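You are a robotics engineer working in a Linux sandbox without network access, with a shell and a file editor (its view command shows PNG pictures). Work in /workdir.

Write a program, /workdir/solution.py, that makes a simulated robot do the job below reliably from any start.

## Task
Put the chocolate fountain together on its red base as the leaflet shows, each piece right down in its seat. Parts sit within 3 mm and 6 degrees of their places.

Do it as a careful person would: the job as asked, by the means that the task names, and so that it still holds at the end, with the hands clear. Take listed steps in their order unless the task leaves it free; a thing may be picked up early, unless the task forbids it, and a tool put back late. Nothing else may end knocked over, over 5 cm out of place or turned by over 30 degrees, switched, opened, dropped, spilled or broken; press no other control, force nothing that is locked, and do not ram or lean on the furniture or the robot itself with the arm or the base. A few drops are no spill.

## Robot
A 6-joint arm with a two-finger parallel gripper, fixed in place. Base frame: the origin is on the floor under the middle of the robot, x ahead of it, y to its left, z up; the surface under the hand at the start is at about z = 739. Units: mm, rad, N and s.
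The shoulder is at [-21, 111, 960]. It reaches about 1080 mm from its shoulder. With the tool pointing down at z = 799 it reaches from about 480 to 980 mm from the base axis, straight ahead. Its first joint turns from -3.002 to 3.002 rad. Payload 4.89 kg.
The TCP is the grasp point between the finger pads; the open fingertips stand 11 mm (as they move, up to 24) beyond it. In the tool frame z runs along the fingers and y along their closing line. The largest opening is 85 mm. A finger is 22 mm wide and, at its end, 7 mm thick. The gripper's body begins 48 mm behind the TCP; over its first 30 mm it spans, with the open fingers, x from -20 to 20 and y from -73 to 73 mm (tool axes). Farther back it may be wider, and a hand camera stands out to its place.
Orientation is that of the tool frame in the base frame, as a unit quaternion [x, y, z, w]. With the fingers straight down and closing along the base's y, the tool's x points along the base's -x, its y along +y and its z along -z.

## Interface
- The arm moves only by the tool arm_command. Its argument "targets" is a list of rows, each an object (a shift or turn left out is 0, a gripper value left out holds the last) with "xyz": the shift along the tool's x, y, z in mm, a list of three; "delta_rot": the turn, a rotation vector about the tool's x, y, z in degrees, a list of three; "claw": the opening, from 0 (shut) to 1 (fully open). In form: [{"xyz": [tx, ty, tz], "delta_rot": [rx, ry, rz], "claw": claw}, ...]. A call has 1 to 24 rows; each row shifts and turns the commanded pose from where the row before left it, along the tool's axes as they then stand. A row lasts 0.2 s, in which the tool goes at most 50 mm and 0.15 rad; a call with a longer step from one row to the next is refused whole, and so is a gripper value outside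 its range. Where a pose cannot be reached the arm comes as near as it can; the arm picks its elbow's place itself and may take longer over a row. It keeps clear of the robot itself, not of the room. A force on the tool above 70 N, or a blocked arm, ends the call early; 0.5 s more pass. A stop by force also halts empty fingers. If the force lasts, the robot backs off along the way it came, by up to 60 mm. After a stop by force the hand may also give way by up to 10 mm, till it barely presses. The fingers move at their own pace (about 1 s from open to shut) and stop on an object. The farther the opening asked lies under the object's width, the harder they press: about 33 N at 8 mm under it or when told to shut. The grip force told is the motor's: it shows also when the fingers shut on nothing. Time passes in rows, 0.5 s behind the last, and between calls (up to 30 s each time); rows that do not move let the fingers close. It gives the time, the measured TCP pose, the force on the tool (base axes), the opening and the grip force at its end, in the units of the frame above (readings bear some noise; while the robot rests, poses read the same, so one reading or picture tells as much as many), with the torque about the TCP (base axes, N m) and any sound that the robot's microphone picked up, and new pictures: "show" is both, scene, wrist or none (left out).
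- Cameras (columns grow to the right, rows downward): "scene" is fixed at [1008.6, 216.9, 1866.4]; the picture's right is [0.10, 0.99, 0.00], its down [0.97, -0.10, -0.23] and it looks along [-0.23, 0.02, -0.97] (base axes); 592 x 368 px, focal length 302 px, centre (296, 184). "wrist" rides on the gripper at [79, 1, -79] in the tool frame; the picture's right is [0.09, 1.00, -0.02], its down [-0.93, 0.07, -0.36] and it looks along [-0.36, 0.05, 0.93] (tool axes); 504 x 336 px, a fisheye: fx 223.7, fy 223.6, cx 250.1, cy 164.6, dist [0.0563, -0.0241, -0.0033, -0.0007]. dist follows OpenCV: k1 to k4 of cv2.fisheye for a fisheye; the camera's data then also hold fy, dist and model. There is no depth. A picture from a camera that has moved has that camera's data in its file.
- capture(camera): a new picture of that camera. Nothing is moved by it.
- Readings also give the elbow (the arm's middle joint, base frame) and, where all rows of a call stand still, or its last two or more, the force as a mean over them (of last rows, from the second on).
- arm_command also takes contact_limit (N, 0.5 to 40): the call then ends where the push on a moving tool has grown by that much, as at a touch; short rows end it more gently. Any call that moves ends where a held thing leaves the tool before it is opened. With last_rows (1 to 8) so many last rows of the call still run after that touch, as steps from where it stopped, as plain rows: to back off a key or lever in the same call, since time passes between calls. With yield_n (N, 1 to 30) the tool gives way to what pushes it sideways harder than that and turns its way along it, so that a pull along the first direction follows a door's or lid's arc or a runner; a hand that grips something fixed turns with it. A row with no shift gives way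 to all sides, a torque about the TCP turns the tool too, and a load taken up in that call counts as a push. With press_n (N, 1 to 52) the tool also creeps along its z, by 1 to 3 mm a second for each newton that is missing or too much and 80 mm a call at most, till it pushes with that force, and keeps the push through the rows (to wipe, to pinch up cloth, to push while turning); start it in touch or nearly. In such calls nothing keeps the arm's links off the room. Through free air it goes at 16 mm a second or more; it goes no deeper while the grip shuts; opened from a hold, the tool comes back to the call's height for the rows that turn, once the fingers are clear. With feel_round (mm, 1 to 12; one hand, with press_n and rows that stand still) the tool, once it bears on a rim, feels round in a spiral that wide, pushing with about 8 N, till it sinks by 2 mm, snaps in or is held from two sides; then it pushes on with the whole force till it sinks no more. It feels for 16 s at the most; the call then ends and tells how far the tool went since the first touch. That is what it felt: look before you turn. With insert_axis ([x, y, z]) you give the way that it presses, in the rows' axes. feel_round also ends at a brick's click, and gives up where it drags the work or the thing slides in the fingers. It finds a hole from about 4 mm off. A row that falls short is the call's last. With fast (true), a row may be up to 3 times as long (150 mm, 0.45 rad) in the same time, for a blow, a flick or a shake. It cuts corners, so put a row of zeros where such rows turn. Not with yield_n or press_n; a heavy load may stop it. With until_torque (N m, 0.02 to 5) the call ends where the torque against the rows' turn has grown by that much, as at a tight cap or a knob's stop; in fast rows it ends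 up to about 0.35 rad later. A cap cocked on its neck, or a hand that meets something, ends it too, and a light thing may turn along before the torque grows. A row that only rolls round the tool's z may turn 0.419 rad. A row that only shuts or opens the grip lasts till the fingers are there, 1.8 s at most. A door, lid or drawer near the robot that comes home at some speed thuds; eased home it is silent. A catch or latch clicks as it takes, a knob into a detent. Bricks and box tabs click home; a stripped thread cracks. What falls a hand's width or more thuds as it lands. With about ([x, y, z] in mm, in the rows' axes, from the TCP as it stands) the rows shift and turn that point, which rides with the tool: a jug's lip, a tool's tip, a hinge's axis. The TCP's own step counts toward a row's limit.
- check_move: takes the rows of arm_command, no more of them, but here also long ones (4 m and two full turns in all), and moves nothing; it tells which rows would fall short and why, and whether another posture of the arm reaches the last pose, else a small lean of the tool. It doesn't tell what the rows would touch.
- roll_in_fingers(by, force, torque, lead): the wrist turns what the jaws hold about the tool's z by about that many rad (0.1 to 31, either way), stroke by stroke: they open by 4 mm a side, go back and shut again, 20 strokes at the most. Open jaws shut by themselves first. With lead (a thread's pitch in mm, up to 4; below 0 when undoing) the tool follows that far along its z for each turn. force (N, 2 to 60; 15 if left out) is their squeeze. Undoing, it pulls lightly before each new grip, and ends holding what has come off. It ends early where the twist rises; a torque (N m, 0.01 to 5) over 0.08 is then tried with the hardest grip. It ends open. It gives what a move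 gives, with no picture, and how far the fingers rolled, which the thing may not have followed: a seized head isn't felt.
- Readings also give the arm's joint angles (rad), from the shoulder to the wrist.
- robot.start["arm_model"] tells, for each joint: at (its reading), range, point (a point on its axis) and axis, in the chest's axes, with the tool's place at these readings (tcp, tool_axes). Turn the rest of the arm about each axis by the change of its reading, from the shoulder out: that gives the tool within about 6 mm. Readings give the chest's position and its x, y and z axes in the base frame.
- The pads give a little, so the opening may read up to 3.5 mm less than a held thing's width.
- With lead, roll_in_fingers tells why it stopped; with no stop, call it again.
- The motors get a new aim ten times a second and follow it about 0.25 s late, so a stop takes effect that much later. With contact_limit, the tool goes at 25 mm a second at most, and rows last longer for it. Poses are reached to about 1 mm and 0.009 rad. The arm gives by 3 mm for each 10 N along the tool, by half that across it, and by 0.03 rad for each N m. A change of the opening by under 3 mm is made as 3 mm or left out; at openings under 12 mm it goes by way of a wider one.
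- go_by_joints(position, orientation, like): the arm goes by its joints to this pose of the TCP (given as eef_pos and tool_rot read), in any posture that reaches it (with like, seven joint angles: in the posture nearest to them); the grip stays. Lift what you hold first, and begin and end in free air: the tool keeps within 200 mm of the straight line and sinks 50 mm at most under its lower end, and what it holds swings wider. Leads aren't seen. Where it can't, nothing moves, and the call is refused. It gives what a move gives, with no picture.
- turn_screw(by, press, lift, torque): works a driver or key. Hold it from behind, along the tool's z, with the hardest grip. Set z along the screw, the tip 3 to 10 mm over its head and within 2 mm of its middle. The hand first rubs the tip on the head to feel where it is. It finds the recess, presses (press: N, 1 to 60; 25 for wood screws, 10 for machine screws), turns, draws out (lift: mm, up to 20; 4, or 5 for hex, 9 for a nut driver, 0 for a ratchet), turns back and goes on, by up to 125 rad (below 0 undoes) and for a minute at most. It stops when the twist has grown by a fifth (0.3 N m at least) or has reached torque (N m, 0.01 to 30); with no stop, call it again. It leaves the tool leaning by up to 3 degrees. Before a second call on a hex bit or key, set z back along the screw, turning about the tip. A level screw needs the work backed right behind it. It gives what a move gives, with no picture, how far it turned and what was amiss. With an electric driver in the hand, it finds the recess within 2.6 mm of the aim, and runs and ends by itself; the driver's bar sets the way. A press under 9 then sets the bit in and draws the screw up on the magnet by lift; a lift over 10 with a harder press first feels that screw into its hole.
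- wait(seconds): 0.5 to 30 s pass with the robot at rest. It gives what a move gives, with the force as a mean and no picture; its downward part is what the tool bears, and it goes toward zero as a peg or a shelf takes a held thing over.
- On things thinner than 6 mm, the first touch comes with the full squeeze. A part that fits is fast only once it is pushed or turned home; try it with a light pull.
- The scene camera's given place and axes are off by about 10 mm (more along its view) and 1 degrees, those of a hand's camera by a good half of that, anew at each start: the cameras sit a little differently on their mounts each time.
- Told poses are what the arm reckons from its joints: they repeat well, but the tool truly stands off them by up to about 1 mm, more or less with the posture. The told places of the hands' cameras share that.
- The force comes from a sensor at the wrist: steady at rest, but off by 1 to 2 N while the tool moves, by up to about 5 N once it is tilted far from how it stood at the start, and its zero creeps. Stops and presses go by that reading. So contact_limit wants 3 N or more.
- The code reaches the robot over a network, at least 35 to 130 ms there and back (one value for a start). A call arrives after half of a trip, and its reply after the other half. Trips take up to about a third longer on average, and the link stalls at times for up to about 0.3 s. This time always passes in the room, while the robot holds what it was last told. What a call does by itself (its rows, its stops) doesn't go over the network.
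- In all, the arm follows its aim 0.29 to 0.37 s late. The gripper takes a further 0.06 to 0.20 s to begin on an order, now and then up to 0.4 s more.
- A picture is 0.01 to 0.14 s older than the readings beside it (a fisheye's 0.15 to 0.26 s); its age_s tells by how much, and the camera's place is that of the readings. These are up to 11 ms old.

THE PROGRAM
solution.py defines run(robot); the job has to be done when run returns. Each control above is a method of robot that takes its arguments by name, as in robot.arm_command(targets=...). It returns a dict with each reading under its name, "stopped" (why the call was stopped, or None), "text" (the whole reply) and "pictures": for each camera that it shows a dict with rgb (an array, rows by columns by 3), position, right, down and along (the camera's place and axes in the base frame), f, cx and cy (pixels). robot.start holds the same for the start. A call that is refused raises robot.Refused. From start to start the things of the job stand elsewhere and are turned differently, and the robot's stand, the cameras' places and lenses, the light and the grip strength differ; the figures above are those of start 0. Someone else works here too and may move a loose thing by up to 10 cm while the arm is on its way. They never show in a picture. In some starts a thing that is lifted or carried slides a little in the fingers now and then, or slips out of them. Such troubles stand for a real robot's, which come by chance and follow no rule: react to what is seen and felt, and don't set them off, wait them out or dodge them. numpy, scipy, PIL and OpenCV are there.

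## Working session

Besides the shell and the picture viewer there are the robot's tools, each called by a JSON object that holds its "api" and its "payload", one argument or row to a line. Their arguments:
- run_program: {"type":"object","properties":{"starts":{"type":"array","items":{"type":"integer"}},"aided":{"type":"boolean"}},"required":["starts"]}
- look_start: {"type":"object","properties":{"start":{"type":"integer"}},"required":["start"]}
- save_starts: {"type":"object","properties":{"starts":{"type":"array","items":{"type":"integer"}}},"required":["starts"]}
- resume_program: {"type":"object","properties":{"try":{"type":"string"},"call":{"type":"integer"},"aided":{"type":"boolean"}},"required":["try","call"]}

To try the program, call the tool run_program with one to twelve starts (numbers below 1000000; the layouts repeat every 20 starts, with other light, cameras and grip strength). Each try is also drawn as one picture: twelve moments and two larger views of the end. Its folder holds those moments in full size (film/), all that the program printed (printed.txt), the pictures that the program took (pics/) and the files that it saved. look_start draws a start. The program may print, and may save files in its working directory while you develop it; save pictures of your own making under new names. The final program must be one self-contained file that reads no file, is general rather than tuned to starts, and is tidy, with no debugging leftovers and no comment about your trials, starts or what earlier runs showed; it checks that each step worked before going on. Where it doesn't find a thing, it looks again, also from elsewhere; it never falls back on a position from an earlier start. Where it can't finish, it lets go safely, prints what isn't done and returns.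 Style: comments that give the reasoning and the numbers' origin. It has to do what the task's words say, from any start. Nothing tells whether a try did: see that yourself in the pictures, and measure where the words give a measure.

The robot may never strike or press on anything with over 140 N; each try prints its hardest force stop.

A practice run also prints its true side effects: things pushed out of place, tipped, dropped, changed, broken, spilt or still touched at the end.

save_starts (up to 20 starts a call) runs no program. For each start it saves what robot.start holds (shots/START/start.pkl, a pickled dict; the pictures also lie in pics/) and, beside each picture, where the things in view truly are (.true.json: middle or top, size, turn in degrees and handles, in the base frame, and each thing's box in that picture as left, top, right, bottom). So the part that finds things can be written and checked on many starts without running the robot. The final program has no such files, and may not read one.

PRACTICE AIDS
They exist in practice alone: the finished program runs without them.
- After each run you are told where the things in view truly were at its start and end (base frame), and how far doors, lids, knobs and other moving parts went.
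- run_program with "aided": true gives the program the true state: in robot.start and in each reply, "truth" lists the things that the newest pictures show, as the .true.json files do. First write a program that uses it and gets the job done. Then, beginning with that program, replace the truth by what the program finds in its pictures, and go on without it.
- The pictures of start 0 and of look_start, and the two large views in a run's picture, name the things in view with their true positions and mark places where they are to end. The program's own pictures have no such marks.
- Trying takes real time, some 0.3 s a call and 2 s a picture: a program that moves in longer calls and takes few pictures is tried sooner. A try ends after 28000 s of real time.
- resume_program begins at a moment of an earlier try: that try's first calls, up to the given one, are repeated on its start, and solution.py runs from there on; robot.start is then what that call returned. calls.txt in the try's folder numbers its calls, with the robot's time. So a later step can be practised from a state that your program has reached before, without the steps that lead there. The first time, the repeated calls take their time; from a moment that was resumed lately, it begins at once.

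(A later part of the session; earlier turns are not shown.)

```bash
cd /workdir && cat src/d_scene.py src/e_arm.py
```

```text
# ------------------------------------------------------------------------------- the table

MAT_THICKNESS, MAT_HALF = 11.0, (131, 412)  # measured like the pieces, and scaled with them
LEAFLET_HALF, LEAFLET_LEAN = (148.5, 210), rad(60)  # an A3 sheet on an easel


def blobs(share, grid, radius):
    """The spots where a disc stands out from its surround, the clearest first."""
    step = grid[1, 0, 0] - grid[0, 0, 0]
    distance = level_length(grid_points((0, 0), (radius + 25) // step * step, step, 0))
    disc, ring = distance <= radius, np.abs(distance - radius - 17) < 8
    score = cv2.filter2D(share.astype(float), -1, disc / disc.sum() - ring / ring.sum())
    peaks = (score == ndimage.maximum_filter(score, int(2 * max(radius, 18) / step))) & (score > 0.15)
    return list(grid[peaks][np.argsort(-score[peaks])])


def streaks(views, grid, free, length):
    """Yields middle and direction of the white rods over the grid's free cells, the clearest first."""
    step = np.array([1, 1, 2]) * (grid[1, 0, 0] - grid[0, 0, 0])
    share = np.dstack([colour_share(views, "white", grid + UP * z) for z in np.arange(0, length, step[2])])
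    ridge = (share - ndimage.uniform_filter(share, (9, 9, 1))) * free[..., None]
    cells = np.column_stack(np.unravel_index(np.argsort(-ridge, axis=None)[:1500], ridge.shape))
    ways = np.array([turn(heading(a) * tilt) @ UP for tilt in rad(range(0, 91, 6))
                     for a in np.arange(0, 2 * np.pi, rad(6) / max(np.sin(tilt), 0.01))])
    score = sum(ndimage.map_coordinates(ridge, (cells[:, None] + t * ways / step).T, order=1, cval=-1).T
                for t in np.linspace(-0.47, 0.47, 14) * length) / 14
    while score.max() > 0.2:
        cell, way = np.unravel_index(score.argmax(), score.shape)
        yield grid[0, 0] + cells[cell] * step, ways[way]
        score[np.linalg.norm((cells - cells[cell]) * step, axis=1) < 18] = 0


def base_hints(picture):
    """Where the fixed camera sees a red disc of the base's size; good to some 30 mm."""
    grid = grid_points((750, 0), 700, 10, TABLE_Z + 60)
    v = (grid - picture["position"]) @ np.column_stack([picture[k] for k in ("right", "down", "along")])
    pixels = (picture["cx"], picture["cy"]) + picture["f"] * v[..., :2] / v[..., 2:]
    red = lookup(chroma(picture["rgb"])[..., 0], pixels)
    return blobs(np.clip((red - np.median(red) - 0.25) / 0.3, 0, 1), grid, 70)[:3]


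def rectangle(half_x, half_y, step):
    x, y = (np.linspace(-half, half, int(2 * half / step) + 2) for half in (half_x, half_y))
    return np.stack(np.meshgrid(x, y, [0.0]), -1).reshape(-1, 3)


def find_sheet(views, colour, half, middle, axes, reach, sway):
    """Middle and axes of a plain rectangle within reach (mm) and sway (rad) of a guess.

    It is sought from coarse to fine, by the length of border that has the colour just inside
    and not just outside.
    """
    border = rectangle(*half, 40)
    outward = np.trunc(border / (*half, 1) * 1.001)
    border, outward = border[outward.any(1)], outward[outward.any(1)]
    for step, reach, sway in ((25, reach, sway), (12, 24, sway / 4), (5, 10, sway / 12), (2.5, 7.5, sway / 24)):
        places = grid_points(middle, reach, step, middle[2]).reshape(-1, 1, 3)
        best = []
        for turned in (turn(UP * a) @ axes for a in np.linspace(-sway, sway, 7)):
            inner, outer = (places + (border + k * step * outward) @ turned.T for k in (-1, 1))
            length = sum(view.shows(inner) & view.has(colour, inner) & view.shows(outer) & ~view.has(colour, outer)
                         for view in views).sum(1)
            best.append((length.max(), places[length.argmax(), 0], turned))
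        _, middle, axes = max(best, key=first)
    return middle, axes


class Scene:
    """Where the things are, as far as the pictures have shown."""

    def __init__(self):
        self.rig = Rig()
        self.stack = []  # the base and what is seated on it
        self.loose = []
        self.overview = []  # the latest pictures of the whole table
        self.leaflet = self.shirt = np.zeros((0, 3))  # as clouds of points

    @property
    def parts(self):
        return self.stack + self.loose

    @property
    def foot(self):
        """The middle of the base's underside, which stands on the mat."""
        return self.stack[0].at(0)

    def missing(self):
        return collections.Counter(map(first, STEPS)) - collections.Counter(part.kind for part in self.parts)

    def obstacles(self, parts):
        return cKDTree(np.vstack([self.leaflet, self.shirt] + [part.skin() for part in parts]))

    def find_base(self, views, hint):
        """Finds the base near hint and fits the rig to it; False if more than one picture disagrees."""
        self.rig.reset()
        self.stack, self.loose = [], []
        grid = grid_points(hint, 300, 5, TABLE_Z + 55)
        for spot in blobs(colour_share(views, "red", grid), grid, 70)[:1]:
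            base = Part("base", self.rig, spot)
            base.views = views = nearest(views, spot, len(views))
            if len(views) > 2:
                # With the mount's error still in, an outline is off by up to some 25 px.
                fit([base], views, (8, 6, 4, 4), slack=20, sway=0.01, roam=35, calibrate=True)
                fit([base], views, slack=20, sway=0.01, calibrate=True)
                if sum(support(base, [view]) < FOUND for view in views) < 2:
                    self.stack = [base]
        return bool(self.stack)

    def find_fixtures(self, views):
        """Maps what stands between the robot and the mat: the leaflet and a teal shirt."""
        table_z = self.foot[2] - MAT_THICKNESS
        half = np.multiply(MAT_HALF, self.rig.scale)
        mat, axes = find_sheet(views, "teal", half, self.foot, np.eye(3), (200, 400), rad(24))
        grid = grid_points(mat, 600, 15, table_z + 20)
        behind = (grid - mat) @ axes[:, 0] < -half[0] - 25
        shirt = grid[ndimage.binary_opening((colour_share(views, "teal", grid) > 0.7) & behind)]
        self.shirt = np.vstack([shirt + UP * z for z in (0, 25, 50, 75, 100)])
        # The leaflet faces the mat from somewhere along its near side.
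        guess = mat + axes @ (-half[0] - 120, 0, LEAFLET_HALF[0] * np.sin(LEAFLET_LEAN) - MAT_THICKNESS)
        leant = axes @ turn((0, LEAFLET_LEAN, 0))
        middle, axes = find_sheet(views, "grey", LEAFLET_HALF, guess, leant, (200, 500), rad(12))
        self.leaflet = middle + rectangle(*np.add(LEAFLET_HALF, 3), 10) @ axes.T  # its place is good to 3 mm

    def is_threaded(self, part):
        """Whether the part is on the fountain's axis, between the next seat and the auger's top."""
        off = part.at(0) - seat_on(self.stack).at(0)
        return level_length(off) < 8 and -6 < off[2] < headroom(self.stack) and part.tilt < rad(25)

    def is_on_auger(self, part, depth=0):
        """Whether the part's foot is more than depth under the top of the standing auger."""
        return (len(self.stack) > 2 and self.is_threaded(part)
                and part.at(0)[2] < self.stack[2].at(SHAPES["auger"].height)[2] - depth)

    def guesses(self, kind, count, views, effort):
        """For each of the likeliest free spots, the rough poses that a piece may have there.

        Effort 0 and 1 look for pieces that rest on the table; 2 for ones that have fallen on
        another piece or into the basin, and lie anyhow.
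        """
        shape = SHAPES[kind]
        views = [view for view in views if view.eye[2] > self.foot[2] + 200]
        grid = grid_points(self.foot, 650, 5, self.foot[2] - MAT_THICKNESS / 2)  # on the mat or beside it
        spins = [turn(UP * a) for a in rad(range(0, 360, 60))]  # these matter for the auger's flight
        if shape.flight and effort:
            # The leaflet, and the floor beyond the mat's ends, are white as well.
            free = (cKDTree(self.leaflet[:, :2]).query(grid[..., :2])[0] > 30) & (level_length(grid - self.foot) < 480)
            rods = streaks(views, grid, free, shape.height)
            return [[Part(kind, self.rig, middle, swing(UP, way) @ end @ spin) for end in tipped((0, 180)) for spin in spins]
                    for middle, way in itertools.islice(rods, count)]
        postures = spins if shape.flight else tipped(shape.tilts if effort < 2 else range(0, 181, 20))
        known = [part for part in self.loose if effort < 2 or part.shape.colour == shape.colour]
        taken = cKDTree(self.obstacles(self.stack[:1] + known).data[:, :2])
        share = np.mean([colour_share(views, shape.colour, grid + UP * z, self.stack[1:2])
                         for z in np.arange(20, shape.height, 40)], 0)
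        spots = [spot + UP * 15 * (effort == 2) for spot in blobs(share, grid, shape.radius)
                 if taken.query(spot[:2])[0] > 5 and 400 < level_length(spot) < 1200][:count]
        if effort == 2:
            spots += [basin.at(18) + 55 * heading(a) for basin in self.stack[1:2] for a in rad(range(0, 360, 45))]
        return [[Part(kind, self.rig, spot + UP * shape.depth(axes[2, 2]), axes) for axes in postures] for spot in spots]

    def search(self, views, efforts=2):
        """Adds the missing pieces that these pictures show; at each spot the best match wins."""
        found = [(support(part, nearest(views, part.middle, 5) or views), part) for part in self.loose]
        for effort, (spare, across, up) in enumerate(((2, 14, 7), (6, 14, 7), (3, 25, 22))[:efforts]):
            wanted = self.missing()
            # A poor match may be another piece, so its spot stays open to the search.
            self.loose = [part for score, part in found if part in self.loose and score > 0.6]
            for kind, count in wanted.items():
                spots = self.guesses(kind, count + spare, views, effort)
                if kind == STEPS[len(self.stack)][0]:
                    seat = seat_on(self.stack)
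                    spots.append([seat.posed(seat.middle + UP * z, seat.axes)
                                  for z in np.arange(0, headroom(self.stack), 10)])
                near = [(guesses, nearest(views, guesses[0].middle, 5)) for guesses in spots]
                fits = [best_pose(guesses, views, across, up, keep=3 + effort) for guesses, views in near if views]
                for score, part in fits: log("cand", part, score, effort)  #DBG
                found += [(score, part) for score, part in fits if score > FOUND]
            self.loose = []
            for _, part in sorted(found, key=first, reverse=True):
                if self.missing()[part.kind] and not any(
                        overlap(part, other) for other in (self.loose if self.is_threaded(part) else self.parts)):
                    part.views = part.views or nearest(views, part.middle, 5)
                    self.loose.append(part)
            for view in views:
                view.parts = self.parts

    def landmark(self, views):
        """The base or the basin on it, whichever the pictures show more of."""
        return max(self.stack[:2], key=lambda part: sum(len(view.outline(part)[0]) for view in views))

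    def follow_fountain(self, views, reach=0):
        """Shifts the stack to where the pictures show it, within reach and 15 mm more; False if they don't."""
        before = self.landmark(views)
        spots = grid_points(before.middle, reach, 30, before.middle[2]).reshape(-1, 3)
        _, now = max((slide(before.posed(spot, before.axes), views, 15, 0) for spot in spots), key=first)
        fit([now], views, slack=(5, 5, 0.01), sway=1e-4)  # it can only have slid along the mat
        seen, shift = support(now, views) > STILL_THERE, now.middle - before.middle
        log("  fountain", before.kind, support(now, views), shift)  #DBG
        if seen and level_length(shift) > 1.5:  # pictures differ among themselves by up to that
            for part in self.stack:
                part.middle, part.views = part.middle + shift, list(views)
        return seen

    def check_seat(self, view):
        """Refines the place of the next seat with a picture from above it."""
        if not self.follow_fountain([view]) and not is_there(self.landmark([view]), [view], GONE):
            raise Trouble("the fountain is no longer where it was")
        step = STEPS[len(self.stack)][1]
        carrier = self.stack[step]
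        track(carrier, view)
        if step > 2:  # a picture tells depth less well than a socket does, with its 1 mm of play
            seat, play = seat_on(self.stack[:step]).middle, (1, 1, np.inf)
            carrier.middle = np.clip(carrier.middle, seat - play, seat + play)

    def update(self, views):
        """Brings all poses up to date with new pictures of the whole table."""
        self.loose = [part for part in self.loose if is_there(part, nearest(views, part.middle, 3))]
        # The top piece holds those under it.  It can hardly leave, so it only counts as gone if it
        # turns up elsewhere.
        top = self.stack[-1]
        doubtful = len(self.stack) > 2 and not is_there(top, nearest(views, top.middle, 3)) and self.stack.pop()
        self.search(views)
        if doubtful:
            self.loose = [part for part in self.loose if part.kind != doubtful.kind or not self.is_threaded(part)]
            self.stack += [doubtful][:self.missing()[doubtful.kind]]

    def free_spots(self, radius, obstacles, near):
        """Places on the bare mat with room for a piece of that radius, the roomy and near ones first."""
        grid = grid_points(self.foot, 500, 10, self.foot[2])
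        mat = 10 * ndimage.distance_transform_edt(colour_share(self.overview, "teal", grid) > 0.5)
        clear = cKDTree(obstacles.data[:, :2]).query(grid[..., :2])[0]
        # The mat only has to carry the piece; other things should also leave 40 mm for the fingers.
        grid, room = grid[::4, ::4], np.minimum(mat, clear - 40)[::4, ::4] - radius
        cost = 0.1 * level_length(grid - near) - np.minimum(room, 50)
        return grid[room > 10][np.argsort(cost[room > 10])]


# --------------------------------------------------------------------------------- the arm

# The arm's lengths, from robot.start["arm_model"].
SHOULDER = np.array([60.0, 0.0, 960.0])
UPPER_ARM, UPPER_ASIDE, FOREARM, WRIST_ASIDE, WRIST_LINK, HAND_LENGTH = 425, 138, 392, 134, 100, 242
# Upper arm, elbow, forearm and the three wrist housings, rounded up.
LINK_RADII = np.repeat((62, 64, 58, 55, 55, 55), 20)
ROOMY = 60  # clearances beyond this are not told apart


def wrist_frame(tcp, forward):
    """The wrist's centre, the elbow's axis, and the tool's x if the last joint stood at zero."""
    centre = tcp - HAND_LENGTH * forward
    out = centre - SHOULDER
    hinge = heading(azimuth_of(out) + np.arccos(min(WRIST_ASIDE / level_length(out), 1)))
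    return centre, hinge, unit(np.cross(hinge, forward))


def roll_of(pose):
    x, y, _ = wrist_frame(pose.tcp, pose.tool[:, 2])[2] @ pose.tool
    return np.arctan2(-y, x)


def arm_points(pose):
    """Points along the middle of the links, elbow up, or None if the pose is out of reach."""
    forward = pose.tool[:, 2]
    centre, hinge, back = wrist_frame(pose.tcp, forward)
    wrist = centre + WRIST_LINK * back
    end = wrist - WRIST_ASIDE * hinge
    span, along = np.linalg.norm(end - SHOULDER), unit(end - SHOULDER)
    # Stay off the straight elbow, the last joint's stops (3.05 rad) and the straight wrist.
    if not 220 < span < UPPER_ARM + FOREARM - 12 or abs(roll_of(pose)) > 2.9 or abs(hinge @ forward) > 0.85:
        return None
    bend = np.arccos((UPPER_ARM ** 2 + span ** 2 - FOREARM ** 2) / (2 * UPPER_ARM * span))
    elbow = SHOULDER + UPPER_ARM * (np.cos(bend) * along + np.sin(bend) * np.cross(along, hinge))
    # The joints' housings stand out a little beyond the links' ends.
    links = [(SHOULDER + UPPER_ASIDE * hinge, elbow + UPPER_ASIDE * hinge), (elbow + (UPPER_ASIDE + 30) * hinge, elbow),
             (elbow, end), (end - 15 * hinge, wrist), (wrist + 20 * back, centre),
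             (centre - 20 * forward, centre + 90 * forward)]
    return np.vstack([np.linspace(a, b, 20) for a, b in links])


def hand_boxes(opening, camera):
    """The hand's +y half as boxes (low and high corner) in the tool frame."""
    half, tip = opening / 2, finger_reach(opening)
    x, y, z = camera
    return np.array([
        ((-11, half, tip - 38), (11, half + 12, tip)),  # pad
        ((-14, half, tip - 55), (14, half + 25, tip - 38)),  # finger
        ((-20, 14, -80), (20, 73, tip - 55)),  # links
        ((-20, 0, -80), (20, 40, -48)),  # palm
        ((-37, 0, -150), (37, 45, -78)),  # body
        ((-54, 0, -115), (-32, 16, -77)),  # connector
        ((x - 13, 0, z - 30), (x + 18, abs(y) + 15, z + 2)),  # camera
        ((37, 0, z - 35), (x, 16, z - 10)),  # its bracket
    ])


def path(start, goal, step):
    """Poses from start (left out) to goal, at most step mm and 0.003 step rad apart.

    The last joint's angle is interpolated, so the hand never turns through that joint's stop.
    """
    rolls = roll_of(start), roll_of(goal)
    for count in range(int(np.linalg.norm(goal.tcp - start.tcp) / step) + 1, 400, 2):
        poses = [start]
        for t in np.arange(1, count + 1) / count:
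            tcp = start.tcp + t * (goal.tcp - start.tcp)
            z = unit(start.tool[:, 2] + t * (goal.tool[:, 2] - start.tool[:, 2]))
            x = turn(z * np.interp(t, (0, 1), rolls)) @ wrist_frame(tcp, z)[2]
            poses.append(Pose(tcp, np.column_stack([x, np.cross(z, x), z])))
            if np.trace(poses[-2].tool.T @ poses[-1].tool) < 1 + 2 * np.cos(0.003 * step):
                break
        else:
            return poses[1:]
    raise Trouble("the wrist cannot make that turn")


def raised(pose, height):
    """The pose lifted to a height, and drawn in towards the shoulder as far as reach demands."""
    pose = pose.shifted(UP * max(height - pose.tcp[2], 0))
    inward = -heading(azimuth_of(pose.tcp))
    options = (pose.shifted(inward * d) for d in range(0, 300, 20))
    return next((p for p in options if arm_points(p.shifted(-10 * inward)) is not None), pose)


class Arm:
    """Moves the robot, always planning from the measured pose, and knows what the hand holds."""

    def __init__(self, robot, scene):
        self.robot, self.scene, self.reading = robot, scene, robot.start
        self.camera = (robot.start["pictures"]["wrist"]["position"] - self.pose.tcp) @ self.pose.tool
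        self.held = None  # a Part in the tool frame

    @property
    def pose(self):
        return Pose(np.array(self.reading["eef_pos"], float), Rotation.from_quat(self.reading["tool_rot"]).as_matrix())

    @property
    def opening(self):
        return self.reading["grip_width"]

    @property
    def load(self):
        """The held piece in the base frame, or None."""
        return self.held and self.held.carried_to(self.pose)

    @property
    def push(self):
        """The upward force on the hand."""
        return self.reading["ft_force"][2]

    def clearance(self, pose, opening, obstacles, held=None):
        """The gap (mm) that arm, hand and held piece leave at a pose; below 0 if out of reach."""
        links, boxes = arm_points(pose), hand_boxes(opening, self.camera)
        # Only the fingers may come down to the mat.
        lowest = pose.tcp[2] + (boxes[2:] * pose.tool[2])[..., ::2].min(1).sum(1).min()
        if links is None or (self.scene.stack and lowest < self.scene.foot[2] + 5):
            return -1
        gap = np.min(np.minimum(obstacles.query(links, distance_upper_bound=ROOMY + 70)[0],
                                links[:, 2] - TABLE_Z) - LINK_RADII)
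        near = (obstacles.data[obstacles.query_ball_point(pose.tcp - 65 * pose.tool[:, 2], 120 + ROOMY)]
                - pose.tcp) @ pose.tool
        near[:, 1] = np.abs(near[:, 1])
        for low, high in boxes:
            gap = np.linalg.norm(near - np.clip(near, low, high), axis=1).min(initial=gap)
        if held:
            skin = held.carried_to(pose).skin()
            gap = min(gap, obstacles.query(skin, distance_upper_bound=ROOMY)[0].min(),
                      skin[:, 2].min() - self.scene.foot[2])
        return min(gap, ROOMY)

    def note(self, reading):
        self.reading = reading
        if reading.get("sound"): log("  sound", reading["sound"])  #DBG
        # Over the fountain, fingers that have lost a piece close on the 18 mm of the auger.
        if self.held and self.opening < (5 if self.held.shape.flight else 24):
            kind, self.held = self.held.kind, None
            log("  SLIP at", self.pose, self.opening, reading["stopped"])  #DBG
            raise Trouble(f"the {kind} slipped out of the fingers")

    def follow(self, poses, **limits):
        """Runs one row for each pose, and tells whether the hand got through unhindered."""
        for start in range(0, len(poses), 24):  # a call takes 24 rows
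            chain = [self.pose] + poses[start:start + 24]
            rows = [{"xyz": ((b.tcp - a.tcp) @ a.tool).tolist(),
                     "delta_rot": Rotation.from_matrix(a.tool.T @ b.tool).as_rotvec(degrees=True).tolist()}
                    for a, b in zip(chain, chain[1:])]
            self.note(self.robot.arm_command(targets=rows, **limits))
            if self.reading["stopped"] or np.linalg.norm(self.pose.tcp - chain[-1].tcp) > 15:
                log("  stopped:", str(self.reading["stopped"])[11:50], self.pose, "short", chain[-1].tcp - self.pose.tcp, "F", self.reading["ft_force"])  #DBG
                if "left the tool" in str(self.reading["stopped"]):
                    self.note(self.robot.wait(seconds=1))  # by then fingers that are empty have shut
                return False
        return True

    def creep(self, goal, step=5.0, force=5.0):
        """Goes straight and slowly, and tells whether it got there without a touch.

        The force reading is off by up to 2 N in motion, so 5 N is the lightest sure touch.
        """
        return self.follow(path(self.pose, goal, step), contact_limit=float(np.clip(force, 5, 40)))

    def route(self, goal, room):
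        """The corners of the lowest way to goal that leaves this room, or else of the roomiest."""
        obstacles = self.scene.obstacles(self.scene.parts)
        start, best = self.pose, (-np.inf, None)
        # Wherever the arm is, it may leave; but it will not go where there is no room at all.
        ends = [(p.tcp, max(self.clearance(p, self.opening, obstacles, self.held), least))
                for p, least in ((start, -1), (goal, 4))]
        for height in [0, *np.arange(min(start.tcp[2], goal.tcp[2]) + 35, 1250, 35)]:
            stops = [start] + [raised(p, height) for p in (start, goal) if p.tcp[2] < height] + [goal]
            spare = np.inf
            for pose in (p for a, b in zip(stops, stops[1:]) for p in path(a, b, 25)):
                # Near its ends a way cannot be roomier than they are.
                wanted = min(room, *(gap - 3 + 0.1 * np.linalg.norm(pose.tcp - tcp) for tcp, gap in ends))
                gap = self.clearance(pose, self.opening, obstacles, self.held)
                spare = min(spare, gap / wanted if wanted > 0.5 else spare)
                if spare <= best[0]:
                    break
            best = max(best, (spare, stops), key=first)
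            if spare >= 1:
                break
        if best[0] < 0.5:
            raise Trouble("there is no clear way for the arm")
        return best[1]

    def travel(self, goal):
        # Pieces are carried gently; the faster empty hand cuts corners, and needs more room.
        step, room = (15, 25) if self.held else (40, 40)
        stops = self.route(goal, room)
        if not self.follow([p for a, b in zip(stops, stops[1:]) for p in path(a, b, step)]):
            raise Trouble("the arm was stopped on its way")

    def set_opening(self, width):
        self.note(self.robot.arm_command(targets=[{"claw": min(width / 85, 1)}]))

    def look(self):
        self.note(self.robot.wait(seconds=0.5))  # pictures lag the readings by up to 0.26 s
        parts = self.scene.parts + ([self.load] if self.held else [])
        picture = self.robot.capture(camera="wrist")["pictures"]["wrist"]
        dump(View(picture, self.pose, self.opening, self.scene.rig, parts))  #DBG
        return View(picture, self.pose, self.opening, self.scene.rig, parts)
```

```bash
cd /workdir && cat src/f_plan.py
```

```text
# -------------------------------------------------------------------------------- planning

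# For each piece: the width that the pads close on, how far down its profile the fingertips
# may reach and how far they must, and the leans to try, best first.  The auger stands up to
# 126 mm above the grip, and passes the hand's connector once the hand leans by 42 degrees; the
# camera then also sees piece and seat from the side.  Over 25 degrees it would come down on
# the basin's rim.
LEANS = (42, 34, 26, 13, 0, 50, 56, 62)
Grip = collections.namedtuple("Grip", "width lowest shallowest leans")
GRIPS = {
    "basin": Grip(38.2, 8.0, 17.0, (25, 13, 0)),
    "auger": Grip(18.0, 100.0, 115.0, LEANS + (68,)),
    "column piece": Grip(36.2, 13.5, 31.0, LEANS),
    "large tier": Grip(36.4, 22.0, 31.0, LEANS),
    "medium tier": Grip(36.4, 22.0, 31.0, LEANS),
    "small tier": Grip(36.4, 22.0, 31.0, LEANS),
    "crown": Grip(50.4, 12.0, 21.0, LEANS),
}
GRIP_DEPTH, PAD = 12.0, 11.0  # a piece is held this far beyond the TCP, and this far from the pads' edges
TIGHT, TIGHTEST = 5.0, 3.0  # the least gap that a planned pose may leave, and that of a last resort
LIFT = 70.0  # clears the other loose pieces, and lets the camera see a whole one


def open_width(part, pose):
    """The opening with which the fingers come to a piece, and leave it."""
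    if part.tilt > rad(45):  # a fallen piece may lie in a tight place, so it gets just 6 mm a side
        return min(2 * np.abs((part.skin() - pose.tcp) @ pose.tool[:, 1]).max() + 12, 85)
    if part.shape.flight:
        return 56  # the standing auger falls over at a touch
    return GRIPS[part.kind].width * part.rig.scale + 20


def gripping(part, point, tool):
    """The pose with the pads at that point, or as much higher as keeps their corners off the ground."""
    ground = part.middle[2] - part.shape.depth(part.axis[2]) * part.rig.scale
    if part.tilt > rad(45):
        ground = max(ground, point[2] - part.shape.radius)  # the auger may lean on something
    corner = point[2] - PAD * (abs(tool[2, 0]) + abs(tool[2, 2]))
    least = 11 if part.tilt > rad(150) else 2  # an overturned crown is held over its flare
    return Pose(point + UP * max(ground + least - corner, 0) - GRIP_DEPTH * tool[:, 2], tool)


def grips_across(part, lean, higher=0):
    """Poses that hold a piece across its hub, with the fingers leaning by lean from its axis."""
    ahead = azimuth_of(part.axis if level_length(part.axis) > 0.19 else part.middle - SHOULDER)
    point = part.at(GRIPS[part.kind].lowest + higher) + part.axis * PAD * (abs(np.cos(lean)) + np.sin(lean))
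    for turned in rad(range(0, 360, 15)):
        tool = swing(UP, part.axis) @ leaning(ahead + turned, lean)
        if abs(tool[2, 1]) < 0.2 and tool[2, 2] < -0.3:  # the fingers close about level, and point down
            yield gripping(part, point, tool)


def firm_grips(part):
    """Poses that hold a piece so that it can be seated, as (demerit, pose)."""
    return [(demerit, pose) for demerit, lean in enumerate(rad(GRIPS[part.kind].leans))
            for pose in grips_across(part, lean)]


def makeshift_grips(part):
    """Poses that hold a piece well enough to move it or turn it over, as (demerit, pose)."""
    grip = GRIPS[part.kind]
    yield from firm_grips(part)
    if part.tilt < rad(20):
        # With just the pads' ends on it the arm is less stretched, and its elbow higher.
        for demerit, (_, tool) in firm_grips(part):
            along_end = min((grip.shallowest - grip.lowest + 1) / max(abs(tool[:, 0] @ part.axis), 0.1), 16)
            yield demerit + 8, Pose(part.at(grip.shallowest) - tool @ (PAD - along_end, 0, GRIP_DEPTH + PAD), tool)
        return
    # The less the fingers lean from the piece's axis, the nearer to upright can they set it down.
    for lean, higher in itertools.product(rad(range(30, 151, 15)), range(-96, 40, 12) if part.shape.flight else (0,)):
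        yield from ((2 + 3 * lean + abs(higher) / 40, pose) for pose in grips_across(part, lean, higher))
    # Taken anyhow round its middle, a small piece squares itself between the pads.
    for turned, lean in itertools.product(rad(range(0, 360, 15)), rad((0, 20, -25, 35, -48))):
        tool = leaning(azimuth_of(part.axis) + turned, lean)
        across = (part.skin() - part.middle) @ tool[:, 1]
        if np.ptp(across) < 79 and not part.shape.flight:
            point = part.middle + tool[:, 1] * (across.max() + across.min()) / 2 + UP * PAD / 2
            yield 10 + abs(lean) + 2 * abs(np.sin(2 * turned)), gripping(part, point, tool)


def squared(held):
    """The piece as the closing pads leave it: its axis along their closing line, or square to it."""
    axis = held.axis * ((0, 1, 0) if abs(held.axis[1]) > np.sqrt(0.5) else (1, 0, 1))
    if angle_between(held.axis, axis) < rad(5):
        return held
    return held.posed(held.middle * (1, 0, 1), swing(held.axis, axis) @ held.axes)


def distinct(part, grips):
    """Of the grips that leave the piece lying alike in the hand, the first."""
    kept = {}
    for grip in grips:
        kept.setdefault(tuple(part.in_hand(grip).at(0).round()), grip)
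    return kept.values()


def carrying(held, foot, tool):
    """The pose nearest to these tool axes that holds the piece upright with its foot there."""
    tool = swing(tool @ held.axis, UP) @ tool
    return Pose(foot - tool @ held.at(0), tool)


def hover_height(stack):
    """Well over the auger, and high enough for the camera to see the seat under a tier's rim."""
    return max(headroom(stack) + 40, 100)


class Planner:
    """Chooses hand poses by the room they leave."""

    def __init__(self, arm, scene):
        self.arm, self.scene = arm, scene
        self.used = []  # earlier grips; one that comes up again has not worked

    def way_up(self, part):
        """The corners of the way on which a piece is lifted: it has to clear the basin's overhang."""
        near = level_length(part.skin() - self.scene.foot).min() < SHAPES["basin"].radius + 30
        aside = near and len(self.scene.stack) > 1 and level_length(part.middle - self.scene.foot) > 80
        return [0 * UP, 25 * UP, LIFT * UP + aside * 35 * heading(azimuth_of(part.middle - self.scene.foot))]

    def rank(self, options, part, obstacles, way, least=TIGHT):
        """The poses that keep clear of the obstacles all along a way, roomy and untwisted first."""
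        rated = []
        for demerit, pose in options:
            gap = ROOMY
            for shift in way:
                if gap >= least:
                    gap = min(gap, self.arm.clearance(pose.shifted(shift), open_width(part, pose), obstacles))
            if gap >= least:
                demerit += 3 * sum(np.linalg.norm(pose.tcp - used.tcp) < 20 and np.trace(pose.tool.T @ used.tool) > 2.8
                                   for used in self.used)
                rated.append((min(gap, 30) - 3 * abs(roll_of(pose)) - 4 * demerit, pose))
        return [pose for _, pose in sorted(rated, key=first, reverse=True)]

    def seating(self, held, stack, loose):
        """The best pose in which the held piece sits on the stack, or None."""
        foot = seat_on(stack).at(0)
        options = [(abs(a), carrying(held, foot, leaning(azimuth_of(foot) + a, 0)))
                   for a in rad([0, -20, 20, -45, 45, -70, 70, -100, 100])]
        way = np.linspace(0, UP * hover_height(stack), 6)
        ranked = self.rank(options, seat_on(stack), self.scene.obstacles(stack + loose), way)
        return ranked[0] if ranked and held.axis[2] < -0.2 else None

    def fetching(self, part, stack, loose, least=TIGHT):
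        """The best grip on a loose piece with which it can also be seated, or None."""
        others = [p for p in loose if p is not part]
        grips = self.rank(firm_grips(part), part, self.scene.obstacles(stack + others), self.way_up(part), least)
        return next((grip for grip in distinct(part, grips) if self.seating(part.in_hand(grip), stack, others)), None)

    def choices(self, stack, loose):
        """The loose pieces that would do for the next step; first the one that most crowds
        the piece for the step after."""
        kinds = [kind for kind, _, _ in STEPS[len(stack):]]
        choices, after = [p for p in loose if p.kind == kinds[0]], [p for p in loose if p.kind in kinds[1:2]]
        return ([p for p in choices if self.scene.is_threaded(p)]
                or sorted(choices, key=lambda p: sum(level_length(p.middle - other.middle) for other in after)))

    def next_piece(self, stack, loose):
        """A piece for the next step and its grip, or None if none can be fetched."""
        grips = ((part, self.fetching(part, stack, loose)) for part in self.choices(stack, loose))
        return next((pair for pair in grips if pair[1]), None)

    def stranded(self):
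        """Plays the remaining steps through, and yields the pieces that cannot be fetched at
        their turn, each with the stack as it will then stand."""
        stack, loose = self.scene.stack, self.scene.loose
        while len(stack) < len(STEPS):
            fetch = self.next_piece(stack, loose)
            parts = fetch[:1] if fetch else self.choices(stack, loose)
            if not fetch:
                yield from ((part, stack) for part in parts)
            stack, loose = stack + [seat_on(stack)], [p for p in loose if p not in parts[:1]]

    def resting(self, held, loose, later_stack, near):
        """A pose that sets the held piece on the mat, upright or else on its side, where it can
        be fetched for later_stack; or None."""
        shape, plumb, obstacles = held.shape, leaning(0, 0), self.scene.obstacles(self.scene.stack + loose)
        hanging = plumb @ held.axis
        hinge, hang = unit(np.cross(UP, hanging)), angle_between(hanging, UP)
        tilts = [0] + [side * tilt for tilt in shape.tilts if 45 < tilt < 135 for side in (1, -1)]
        spots = self.scene.free_spots(shape.radius, obstacles, near)[:15]

        def on_mat(spot, tilt, turned):
            tool = turn(UP * turned) @ turn(hinge * (tilt - hang)) @ plumb
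            return Pose(spot + UP * shape.depth(np.cos(tilt)) * held.rig.scale - tool @ held.middle, tool)

        # A piece also settles into a posture from well within the angle at which it would tip over.
        tipping = np.arctan2(shape.corners[shape.corners[:, 1] < 1, 0].max(), shape.height / 2)
        for tilt, short in itertools.product(rad(tilts), np.arange(0, 0.75 * tipping, rad(12))):
            for spot in spots if abs(tilt + short - hang) < rad(80) else ():
                turns = sorted(rad(range(0, 360, 30)), key=lambda a: abs(roll_of(on_mat(spot, tilt + short, a))))
                for pose, settled in ((on_mat(spot, tilt + short, a), on_mat(spot, tilt, a)) for a in turns):
                    part = held.carried_to(pose)
                    if (obstacles.query(part.skin())[0].min() > 30
                            and self.rank([(0, pose)], part, obstacles, np.linspace(0, UP * LIFT, 3), least=15)
                            and self.fetching(held.carried_to(settled), later_stack, loose, least=20)):
                        return pose
        return None

    def shifting(self, candidates):
        """The first of the (piece, stack that it is meant for) that can be moved to a better
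        place, with the grip for that; or None."""
        scene = self.scene
        for part, later_stack in candidates:
            others = [p for p in scene.loose if p is not part]
            obstacles = scene.obstacles(scene.stack + others)
            grips = self.rank(makeshift_grips(part), part, obstacles, self.way_up(part), TIGHTEST)
            for grip in distinct(part, grips):
                held = squared(part.in_hand(grip))
                if not scene.is_threaded(part) and self.resting(held, others, later_stack, grip.tcp):
                    return part, later_stack, grip
        return None
```

```bash
cd /workdir && cat src/g_job.py; cat dev/build.sh dev/debug.py
```

```text
# --------------------------------------------------------------------------------- the job

HIGH = TABLE_Z + 350  # the fingertips are then 60 mm over the leaflet, the tallest thing about
ATTEMPTS = 30  # how often the work is taken up again after a trouble

# Stations to look at a point from: the hand's turn and lean (degrees), and how far it stands back and aside.
ALL_ROUND = ((70, 35, 90, 30), (100, 0, -20, 40), (0, 0, 20, -70), (0, 40, 100, 0), (-50, 35, 80, 0), (-100, 0, -20, -40))
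IN_FRONT = ((30, 42, 110, 0), (0, 42, 110, 0), (-30, 42, 110, 0))

# Sideways corrections for a piece that stops short.  A spigot finds its socket from 1.5 mm off
# (0.7 mm of play and a chamfer), so these two rings cover errors of up to 4 mm.
NUDGES = [np.zeros(3)] + [r * heading(a) for r, count in ((1.5, 6), (3.0, 9))
                          for a in np.linspace(0, 2 * np.pi, count, endpoint=False)]


def is_seated(part, seat):
    """Whether the part sits within the task's 3 mm and 6 degrees.

    Sideways the test is looser: if a piece is that far down, its socket has centred it.
    """
    off = part.middle - seat.middle
    return abs(off[2]) < 3 and level_length(off) < 6 and part.tilt < rad(6)


class Job:
    def __init__(self, robot):
        self.robot, self.scene = robot, Scene()
        self.arm = Arm(robot, self.scene)
        self.plan = Planner(self.arm, self.scene)
        self.sweeps = 0
        self.calibrated = False
        self.close_ups = []  # pictures that contradicted the scene, kept for the next search
        self.taken_from = None  # the pose in which the held piece was gripped

    # ---- looking round

    def look_from_above(self, azimuth, radius):
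        # The camera is tilted 25 degrees towards the fingers; leaning back makes up for half of that.
        self.arm.travel(raised(Pose(heading(azimuth) * radius, leaning(azimuth, rad(-14))), HIGH))
        if self.arm.opening < 50:
            self.arm.set_opening(85)
        return self.arm.look()

    def sweep(self, towards):
        """Five pictures along the mat, from other places each time."""
        radius, shift = ((730, 0), (770, 7), (670, -7))[self.sweeps % 3]
        self.sweeps += 1
        side = 1 if azimuth_of(self.arm.pose.tcp) > azimuth_of(towards) else -1
        self.scene.overview = [self.look_from_above(azimuth_of(towards) + rad(side * a + shift), radius)
                               for a in (28, 14, 0, -14, -28)]
        return list(self.scene.overview)

    def circle(self, point, stations=ALL_ROUND):
        """Pictures from those of the stations round a point at which the hand has room."""
        views = []
        for turned, lean, back, aside in stations:
            azimuth = azimuth_of(point) + rad(turned)
            pose = raised(Pose(point + turn(UP * azimuth) @ (-back, aside, 0), leaning(azimuth, rad(lean))), 0)
            if self.arm.clearance(pose, self.arm.opening, self.scene.obstacles(self.scene.parts)) > 40:
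                self.arm.travel(pose)
                views.append(self.arm.look())
        return views

    def get_bearings(self):
        """Finds the base, the fixtures and the pieces, and calibrates the hand's camera on them."""
        arm, scene = self.arm, self.scene
        arm.travel(raised(arm.pose, HIGH))
        for hint in base_hints(self.robot.capture(camera="scene")["pictures"]["scene"]):
            if scene.find_base(self.sweep(hint), hint):
                break
        else:
            self.look_from_above(-np.copysign(rad(40), arm.pose.tcp[1]), 500)  # the arm may have hidden it
            raise Trouble("the red base is not to be seen")
        scene.find_fixtures(scene.overview)
        # Turning the hand tells the camera's mounting error from the base's own position.
        # 250 mm up, the hand is well over the standing auger.
        views = scene.overview + self.circle(scene.foot + UP * 250)
        if not scene.find_base(views, scene.foot):
            raise Trouble("the pictures of the base do not agree")
        scene.find_fixtures(scene.overview)
        scene.search(views)
        fit(scene.parts, views, (2, 1.5, 1.5), calibrate=True)
        self.calibrated = True
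        log("rig", scene.rig.mount * [1e3, 1e3, 1e3, 1, 1, 1], f"{scene.rig.scale:.4f}")  #DBG
        for p in scene.parts: log(" ", p, support(p, views))  #DBG
        pickle.dump(dict(mount=scene.rig.mount, scale=scene.rig.scale, fixtures=scene.leaflet, parts=[(p.kind, p.middle, p.axes) for p in scene.parts]), open("scene.pkl", "wb")); pickle.dump(self.robot.start, open("start.pkl", "wb"))  #DBG
        if scene.missing():
            self.take_stock()

    def take_stock(self):
        """Looks over the whole table again, and from more places if a piece is missing."""
        scene = self.scene
        views = self.sweep(scene.foot)
        if not (scene.follow_fountain(views) or scene.follow_fountain(views, 120)):
            raise Trouble("the fountain is not to be seen")
        # From above its pieces hide one another.  It is up to 270 mm tall.
        views += self.circle(scene.foot + UP * 260, IN_FRONT) + self.close_ups
        self.close_ups = []
        scene.update(views)
        if scene.missing():
            scene.search(views + self.circle(scene.foot + UP * 320) + self.sweep(scene.foot), efforts=3)
        for p in scene.loose: log("  stock", p)  #DBG

    # ---- handling

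    def watch_held(self, strict=True):
        """Takes a picture and finds in it how the held piece now lies in the fingers; one that
        is only to be put down (not strict) need not be made out."""
        view = self.arm.look()
        pose, held = view.pose, self.arm.held
        # One picture tells depth and tilt poorly, so the piece is first taken not to have moved.
        part = held.carried_to(pose)
        if is_hidden(part, [view]):
            return view
        fit([part], [view], slack=0.2, sway=0.003)
        score = support(part, [view])
        # Between flat pads it can only slide along them and turn about their normal.  The auger
        # is held by a few points of its flight, and may also roll and skew; a piece that is on
        # the auger can do little but slide along that.
        slides = [(x, 0, z) for x in (-7, 0, 7) for z in (-6, 0, 6, 12)]
        slight, wide = ([turn((0, a, 0)) for a in rad(span)] for span in (range(-21, 22, 7), range(-60, 61, 10)))
        if held.shape.flight:
            wide = [turn(rad((a, b, 0))) @ turn(held.axis * rad(spin)) for a in range(-16, 17, 8)
                    for b in range(-16, 17, 8) for spin in range(0, 360, 60)]
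        elif self.scene.is_on_auger(part, 15):
            slides, slight, wide = np.outer(range(-6, 25, 5), held.axis), slight[3:4], slight[2:5]
        pivot = UP * GRIP_DEPTH
        for enough, turns in ((0.7, slight), (0.5, wide)):
            if score < enough:
                guesses = [held.posed(pivot + by + t @ (held.middle - pivot), t @ held.axes).carried_to(pose)
                           for t in turns for by in slides]
                slid = best_pose([best_pose(guesses, [view], 3, 3, keep=5)[1]], [view], 3, 3)
                between_pads = slid[1].in_hand(pose).at(held.to_own(pivot)[2])
                if slid[0] > max(score + 0.1, STILL_THERE) and abs(between_pads[1]) < 2.5:
                    score, part = slid
        log("  held", score, "d", part.in_hand(pose).at(0) - held.at(0), "rot", np.degrees(np.cross(held.axis, part.in_hand(pose).axis)), part, "w", self.arm.opening, "F", self.arm.reading.get("mean force"))  #DBG
        if strict and score < 0.25:
            raise Trouble(f"the {held.kind} has turned in the fingers")
        self.arm.held = part.in_hand(pose)
        return view

    def pick_up(self, part, grip, strict=True):
        """Comes down on a piece, checking it in three pictures, grips it, and lifts it unless it is threaded."""
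        arm, scene = self.arm, self.scene
        held, way = part.in_hand(grip), self.plan.way_up(part)
        lying, threaded = part.tilt > rad(45), scene.is_threaded(part)
        self.plan.used.append(grip)
        log("pick", part, grip, "gap", arm.clearance(grip, open_width(part, grip), scene.obstacles([p for p in scene.parts if p is not part])))  #DBG
        arm.set_opening(open_width(part, grip))
        arm.travel(grip.shifted(UP * hover_height(scene.stack) if threaded else way[2]))
        for shift in (way[1], way[0], None):
            view = arm.look()
            seen = track(part, view)
            # From afar a column looks much the same either way up.
            score, flipped = best_pose(part.flipped(), [view], 3, 3)
            other_way = [flipped] if score > max(support(part, [view]) + 0.05, FOUND) and not threaded else []
            if other_way or not seen:
                scene.loose = [p for p in scene.loose if p is not part] + other_way
                self.close_ups = [view]
                raise Trouble(f"the {part.kind} does not lie as it was seen before")
            if shift is not None:
                tool = swing(grip.tool @ held.axis, part.axis) @ grip.tool
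                goal = Pose(part.middle - tool @ held.middle + shift, tool)
                # Beside a lying piece the fingertips come within a millimetre or two of the ground.
                if not arm.creep(goal) and np.linalg.norm(arm.pose.tcp - goal.tcp) > (7 if lying else 3):
                    raise Trouble(f"the hand touched something on its way to the {part.kind}")
        if lying and part.shape.flight:  # it is so thin that they have to go right down
            arm.creep(arm.pose.shifted(UP * -6), step=1.2)
            arm.follow([arm.pose.shifted(UP * 1)])
        scene.loose.remove(part)
        arm.held, self.taken_from = squared(part.in_hand(arm.pose)), arm.pose
        arm.set_opening(0)
        self.watch_held(strict)
        if not threaded:
            if not all(arm.creep(self.taken_from.shifted(shift), force=15) for shift in way[1:]):
                raise Trouble(f"the {part.kind} is caught on something")
            self.watch_held(strict)

    def let_go(self, part):
        """Opens the fingers and backs out; gives the piece as two pictures then show it, or None."""
        arm = self.arm
        arm.held = None
        arm.set_opening(max(open_width(part, arm.pose), arm.opening + 10))
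        views = [arm.look()]
        self.back_out()
        views.append(arm.look())
        score, found = best_pose([part], views, 4, 4)
        log("  released", part, "->", score, found)  #DBG
        found.views = views
        return found if score > STILL_THERE else None

    def back_out(self):
        """Draws the open fingers 45 mm away, along themselves or upwards, whichever has more room."""
        arm, obstacles = self.arm, self.scene.obstacles(self.scene.parts)
        arm.creep(max(arm.pose.shifted(-45 * arm.pose.tool[:, 2]), raised(arm.pose, arm.pose.tcp[2] + 45),
                      key=lambda pose: min(arm.clearance(pose, arm.opening, obstacles), 10)))

    def lower(self, foot, top):
        """Lowers the held piece until its foot bears on the seat, over which the auger stands by top."""
        arm, kind = self.arm, self.arm.held.kind
        weight = arm.push
        fit_length = 15 if kind == "auger" else SPIGOT  # the auger goes over the motor's shaft

        def over(point, height):
            return carrying(arm.held, point + UP * height, arm.pose.tool)

        def left():
            return arm.load.at(0)[2] - foot[2]

        # Each stage mends the aim while it goes down, as that is when the arm is most exact.
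        stages = ([top + 20, top + 5] if top > 30 else []) + [fit_length + 22, fit_length + 5, -5]
        for height in [h for h in stages if h < left()]:
            # A column may fit the auger snugly, and then takes a firm push all the way.  A socket
            # is first felt for lightly: pressed on a rim, a piece would turn in the fingers.
            light = 25 if height > 0 else max(arm.push - weight, 0) + 6
            tries = [(nudge, light) for nudge in NUDGES[:7]] + [(nudge, light + 20) for nudge in NUDGES]
            for count, (nudge, force) in enumerate(tries):
                if count:
                    arm.follow([arm.pose.shifted(UP * 3)])
                    arm.creep(over(foot + nudge, left() + 1), force=25)
                arrived = arm.creep(over(foot + nudge, height), 4.0 if height > 0 else 1.2, force + weight - arm.push)
                log(" stage", height, "nudge", nudge, force, "arrived", arrived, "off", arm.load.at(0) - foot, "push", arm.push - weight)  #DBG
                if not arrived and 1.5 < left() < fit_length - 2.5:  # it has entered, but sits tight
                    arm.creep(arm.pose.shifted(UP * -(left() + 12)), 1.2, force + 20)
                    log(" firm", left())  #DBG
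                self.watch_held()
                too_tight = kind == "column piece" and not arrived and fit_length + 3 < left() < top - 10
                if too_tight or (height < 0 and abs(left()) < 2.5):
                    return
                if arrived and height > 0:
                    foot = foot + nudge
                    break
            else:
                break
        raise Trouble(f"the {kind} does not go into its seat")

    def push_down(self, column):
        """Pushes on the rim of a column that sits too tight on the auger for the grip to move it."""
        arm, stack = self.arm, self.scene.stack
        grip, seat = self.plan.fetching(column, stack, self.scene.loose), seat_on(stack)
        if not grip:
            return column
        home = grip.shifted(seat.at(column.shape.height) - column.at(GRIPS[column.kind].lowest))
        arm.set_opening(open_width(column, grip))
        arm.travel(home.shifted(UP * (column.middle[2] - seat.middle[2] + 10)))
        arm.set_opening(25)  # clear of the auger's 18 mm, and over the rim
        arm.creep(home.shifted(UP * -18), step=3.0, force=40)  # the arm gives by some 0.5 mm a newton
        log(" pushed", arm.pose.tcp - home.tcp, arm.push)  #DBG
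        arm.follow([arm.pose.shifted(UP * 20)])
        return self.let_go(seat)

    def finish(self, part):
        """Adds a released piece to the stack, once it is seen to sit right."""
        scene = self.scene
        seat = seat_on(scene.stack)
        if part and part.kind == "column piece" and scene.is_threaded(part) and not is_seated(part, seat):
            part = self.push_down(part)
        if part: log("SEATED?", part.kind, part.at(0) - seat.at(0), part.middle - seat.middle, np.degrees(part.tilt), "t", self.arm.reading["time"])  #DBG
        if not part or not is_seated(part, seat):
            scene.loose += [part] if part else []
            raise Trouble(f"the {seat.kind} is not right down in its seat")
        scene.stack.append(part)

    def bring_over(self):
        """Carries the held piece over the fountain, and makes sure of both in a picture."""
        arm, scene, stack = self.arm, self.scene, self.scene.stack
        pose = self.plan.seating(arm.held, stack, scene.loose)
        if pose:
            # It stays low until it is beside the fountain, so that it cannot fall far.
            away, obstacles = (arm.pose.tcp - pose.tcp) * (1, 1, 0), scene.obstacles(scene.parts)
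            on_mat = pose.shifted(scene.foot - seat_on(stack).at(0) + unit(away) * min(level_length(away), 220))
            for beside in (on_mat.shifted(UP * (LIFT + more)) for more in (0, 35, 70, 105)):
                if arm.clearance(beside, arm.opening, obstacles, arm.held) > 20:
                    arm.travel(beside)
                    break
            arm.travel(pose.shifted(UP * hover_height(stack)))
            scene.check_seat(self.watch_held())
        if not pose or not self.plan.seating(arm.held, stack, scene.loose):
            raise Trouble(f"the {arm.held.kind} cannot be seated as it is held")

    def put_on(self):
        arm, stack = self.arm, self.scene.stack
        if not self.scene.is_threaded(arm.load):
            self.bring_over()
        self.lower(seat_on(stack).at(0), headroom(stack))
        self.finish(self.let_go(arm.load))

    def put_down(self, later_stack):
        """Sets the held piece down in a better place, or else back where it came from."""
        arm = self.arm
        pose = self.plan.resting(arm.held, self.scene.loose, later_stack, arm.pose.tcp) or self.taken_from
        log("put down", pose, arm.held.carried_to(pose))  #DBG
        arm.travel(pose.shifted(UP * LIFT))
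        self.watch_held(strict=False)
        if arm.creep(pose.shifted(UP * 15)):
            arm.creep(pose.shifted(UP * -10), step=1.2)
        expected = arm.load
        self.scene.loose.append(self.let_go(expected) or expected)

    def next_step(self):
        """Seats the next piece, or moves one that is out of the hand's way to where it is not."""
        scene, plan = self.scene, self.plan
        kind = STEPS[len(scene.stack)][0]
        for part in plan.choices(scene.stack, scene.loose)[:1]:
            view = self.look_from_above(azimuth_of(part.middle), np.clip(level_length(part.middle), 600, 770))
            if not all(is_there(p, [view]) for p in scene.loose if level_length(p.middle - view.eye) < 450):
                self.take_stock()
        choices = plan.choices(scene.stack, scene.loose)
        if scene.missing()[kind]:  # it might be on the auger already
            raise Trouble(f"the {kind} is not to be seen")
        part = choices[0]
        if kind == "column piece" and scene.is_threaded(part) and part.middle[2] > seat_on(scene.stack).middle[2] + 12:
            scene.loose.remove(part)  # it has stuck on the auger, short of its socket
            self.finish(part)
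            return
        fetch, shift = plan.next_piece(scene.stack, scene.loose), None
        if not fetch:
            # The hand needs up to 200 mm of room beside a piece.
            neighbours = [p for p in scene.loose if 0 < level_length(p.middle - part.middle) < 200]
            shift = plan.shifting((p, scene.stack) for p in choices + neighbours)
        elif kind == "auger":  # once it stands it bars the way to the far side, so that is cleared first
            shift = plan.shifting(plan.stranded())
        if shift:
            part, later_stack, grip = shift
            self.pick_up(part, grip, strict=False)
            self.put_down(later_stack)
        elif fetch:
            self.pick_up(*fetch)
            self.put_on()
        else:
            self.close_ups = self.circle(part.middle + UP * 150)  # perhaps it lies otherwise than it seemed
            scene.loose.remove(part)
            raise Trouble(f"the hand cannot get at the {kind}")

    def withdraw(self):
        """Gets the hand empty and clear after a trouble."""
        arm, scene = self.arm, self.scene
        part = arm.load
        if not part:
            if arm.opening > 5:
                arm.set_opening(max(arm.opening, 50))
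            self.back_out()
        elif scene.is_on_auger(part):
            scene.loose.append(self.let_go(part) or part)  # lifted, it might pull the auger out
        else:
            arm.creep(arm.pose.shifted(UP * 30), force=15)
            self.put_down(scene.stack)

    def work(self):
        """Does what is left of the job, from whatever state an earlier attempt has left."""
        if self.calibrated:
            self.withdraw()
            self.take_stock()
        else:
            self.get_bearings()
        for _ in range(2 * len(STEPS)):  # a bound on moving pieces about
            if len(self.scene.stack) == len(STEPS):
                return
            self.next_step()
            if len(self.scene.stack) == len(STEPS):
                self.take_stock()
        raise Trouble("moving the pieces about does not help")

    def give_up(self):
        """Leaves nothing in the hand and the hand clear."""
        arm = self.arm
        try:
            self.withdraw()
        except Trouble:
            held, arm.held = arm.held, None
            if held:
                arm.creep(arm.pose.shifted(UP * (TABLE_Z - arm.pose.tcp[2])))
                arm.set_opening(arm.opening + 20)
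        arm.creep(raised(arm.pose, HIGH))


def run(robot):
    job = Job(robot)
    for _ in range(ATTEMPTS):
        try:
            job.work()
            print("The fountain is put together; each piece was felt and seen to sit in its seat.")
            return
        except (Trouble, robot.Refused) as trouble:
            print(f"Trouble: {trouble}.")
            log("TROUBLE", trouble)  #DBG
            TROUBLES.append(str(trouble))  #DBG
            if TROUBLES[-3:].count(str(trouble)) > 2 and "slipped" not in str(trouble): break  #DBG
    job.give_up()
    print("Not put on:", ", ".join(kind for kind, _, _ in STEPS[max(len(job.scene.stack), 1):]))
#!/bin/bash
# build.sh dev | final | FILE (dev plus that test harness)
cd /workdir
if [ "$1" = final ]; then cat src/*.py | grep -v '#DBG$' > solution.py; elif [ "$1" = dev ]; then cat src/*.py dev/debug.py > solution.py; else cat src/*.py dev/debug.py $1 > solution.py; fi
python3 -m py_compile solution.py && wc -l solution.py
import pickle, time, atexit
np.set_printoptions(suppress=True, linewidth=200, precision=1)
DUMP = []; TROUBLES = []
QUIET = False
def fmt(x):
    if isinstance(x, Part): return f"<{x.kind} foot {x.at(0).round(1)} tilt {np.degrees(x.tilt):.1f}@{np.degrees(azimuth_of(x.axis)):.0f}>"
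    if isinstance(x, Pose): return f"<tcp {x.tcp.round(1)} lean {np.degrees(angle_between(x.tool[:,2],-UP)):.0f} az {np.degrees(azimuth_of(x.tool[:,1]))-90:.0f}>"
    if isinstance(x, (float, np.floating)): return f"{x:.2f}"
    if isinstance(x, np.ndarray): return np.array2string(x, precision=2, suppress_small=True)
    return str(x)
def log(*a):
    if not QUIET: print(f"[{len(DUMP)}]", *map(fmt, a), flush=True, file=open("log.txt", "a"))
def dump(view):
    DUMP.append(1)
    pickle.dump(dict(data=view.data, tcp=view.pose.tcp, tool=view.pose.tool, opening=view.opening, mount=view.rig.mount, scale=view.rig.scale,
                     parts=[(p.kind, p.middle, p.axes) for p in view.parts]), open(f"v{len(DUMP):03d}.pkl", "wb"))
```

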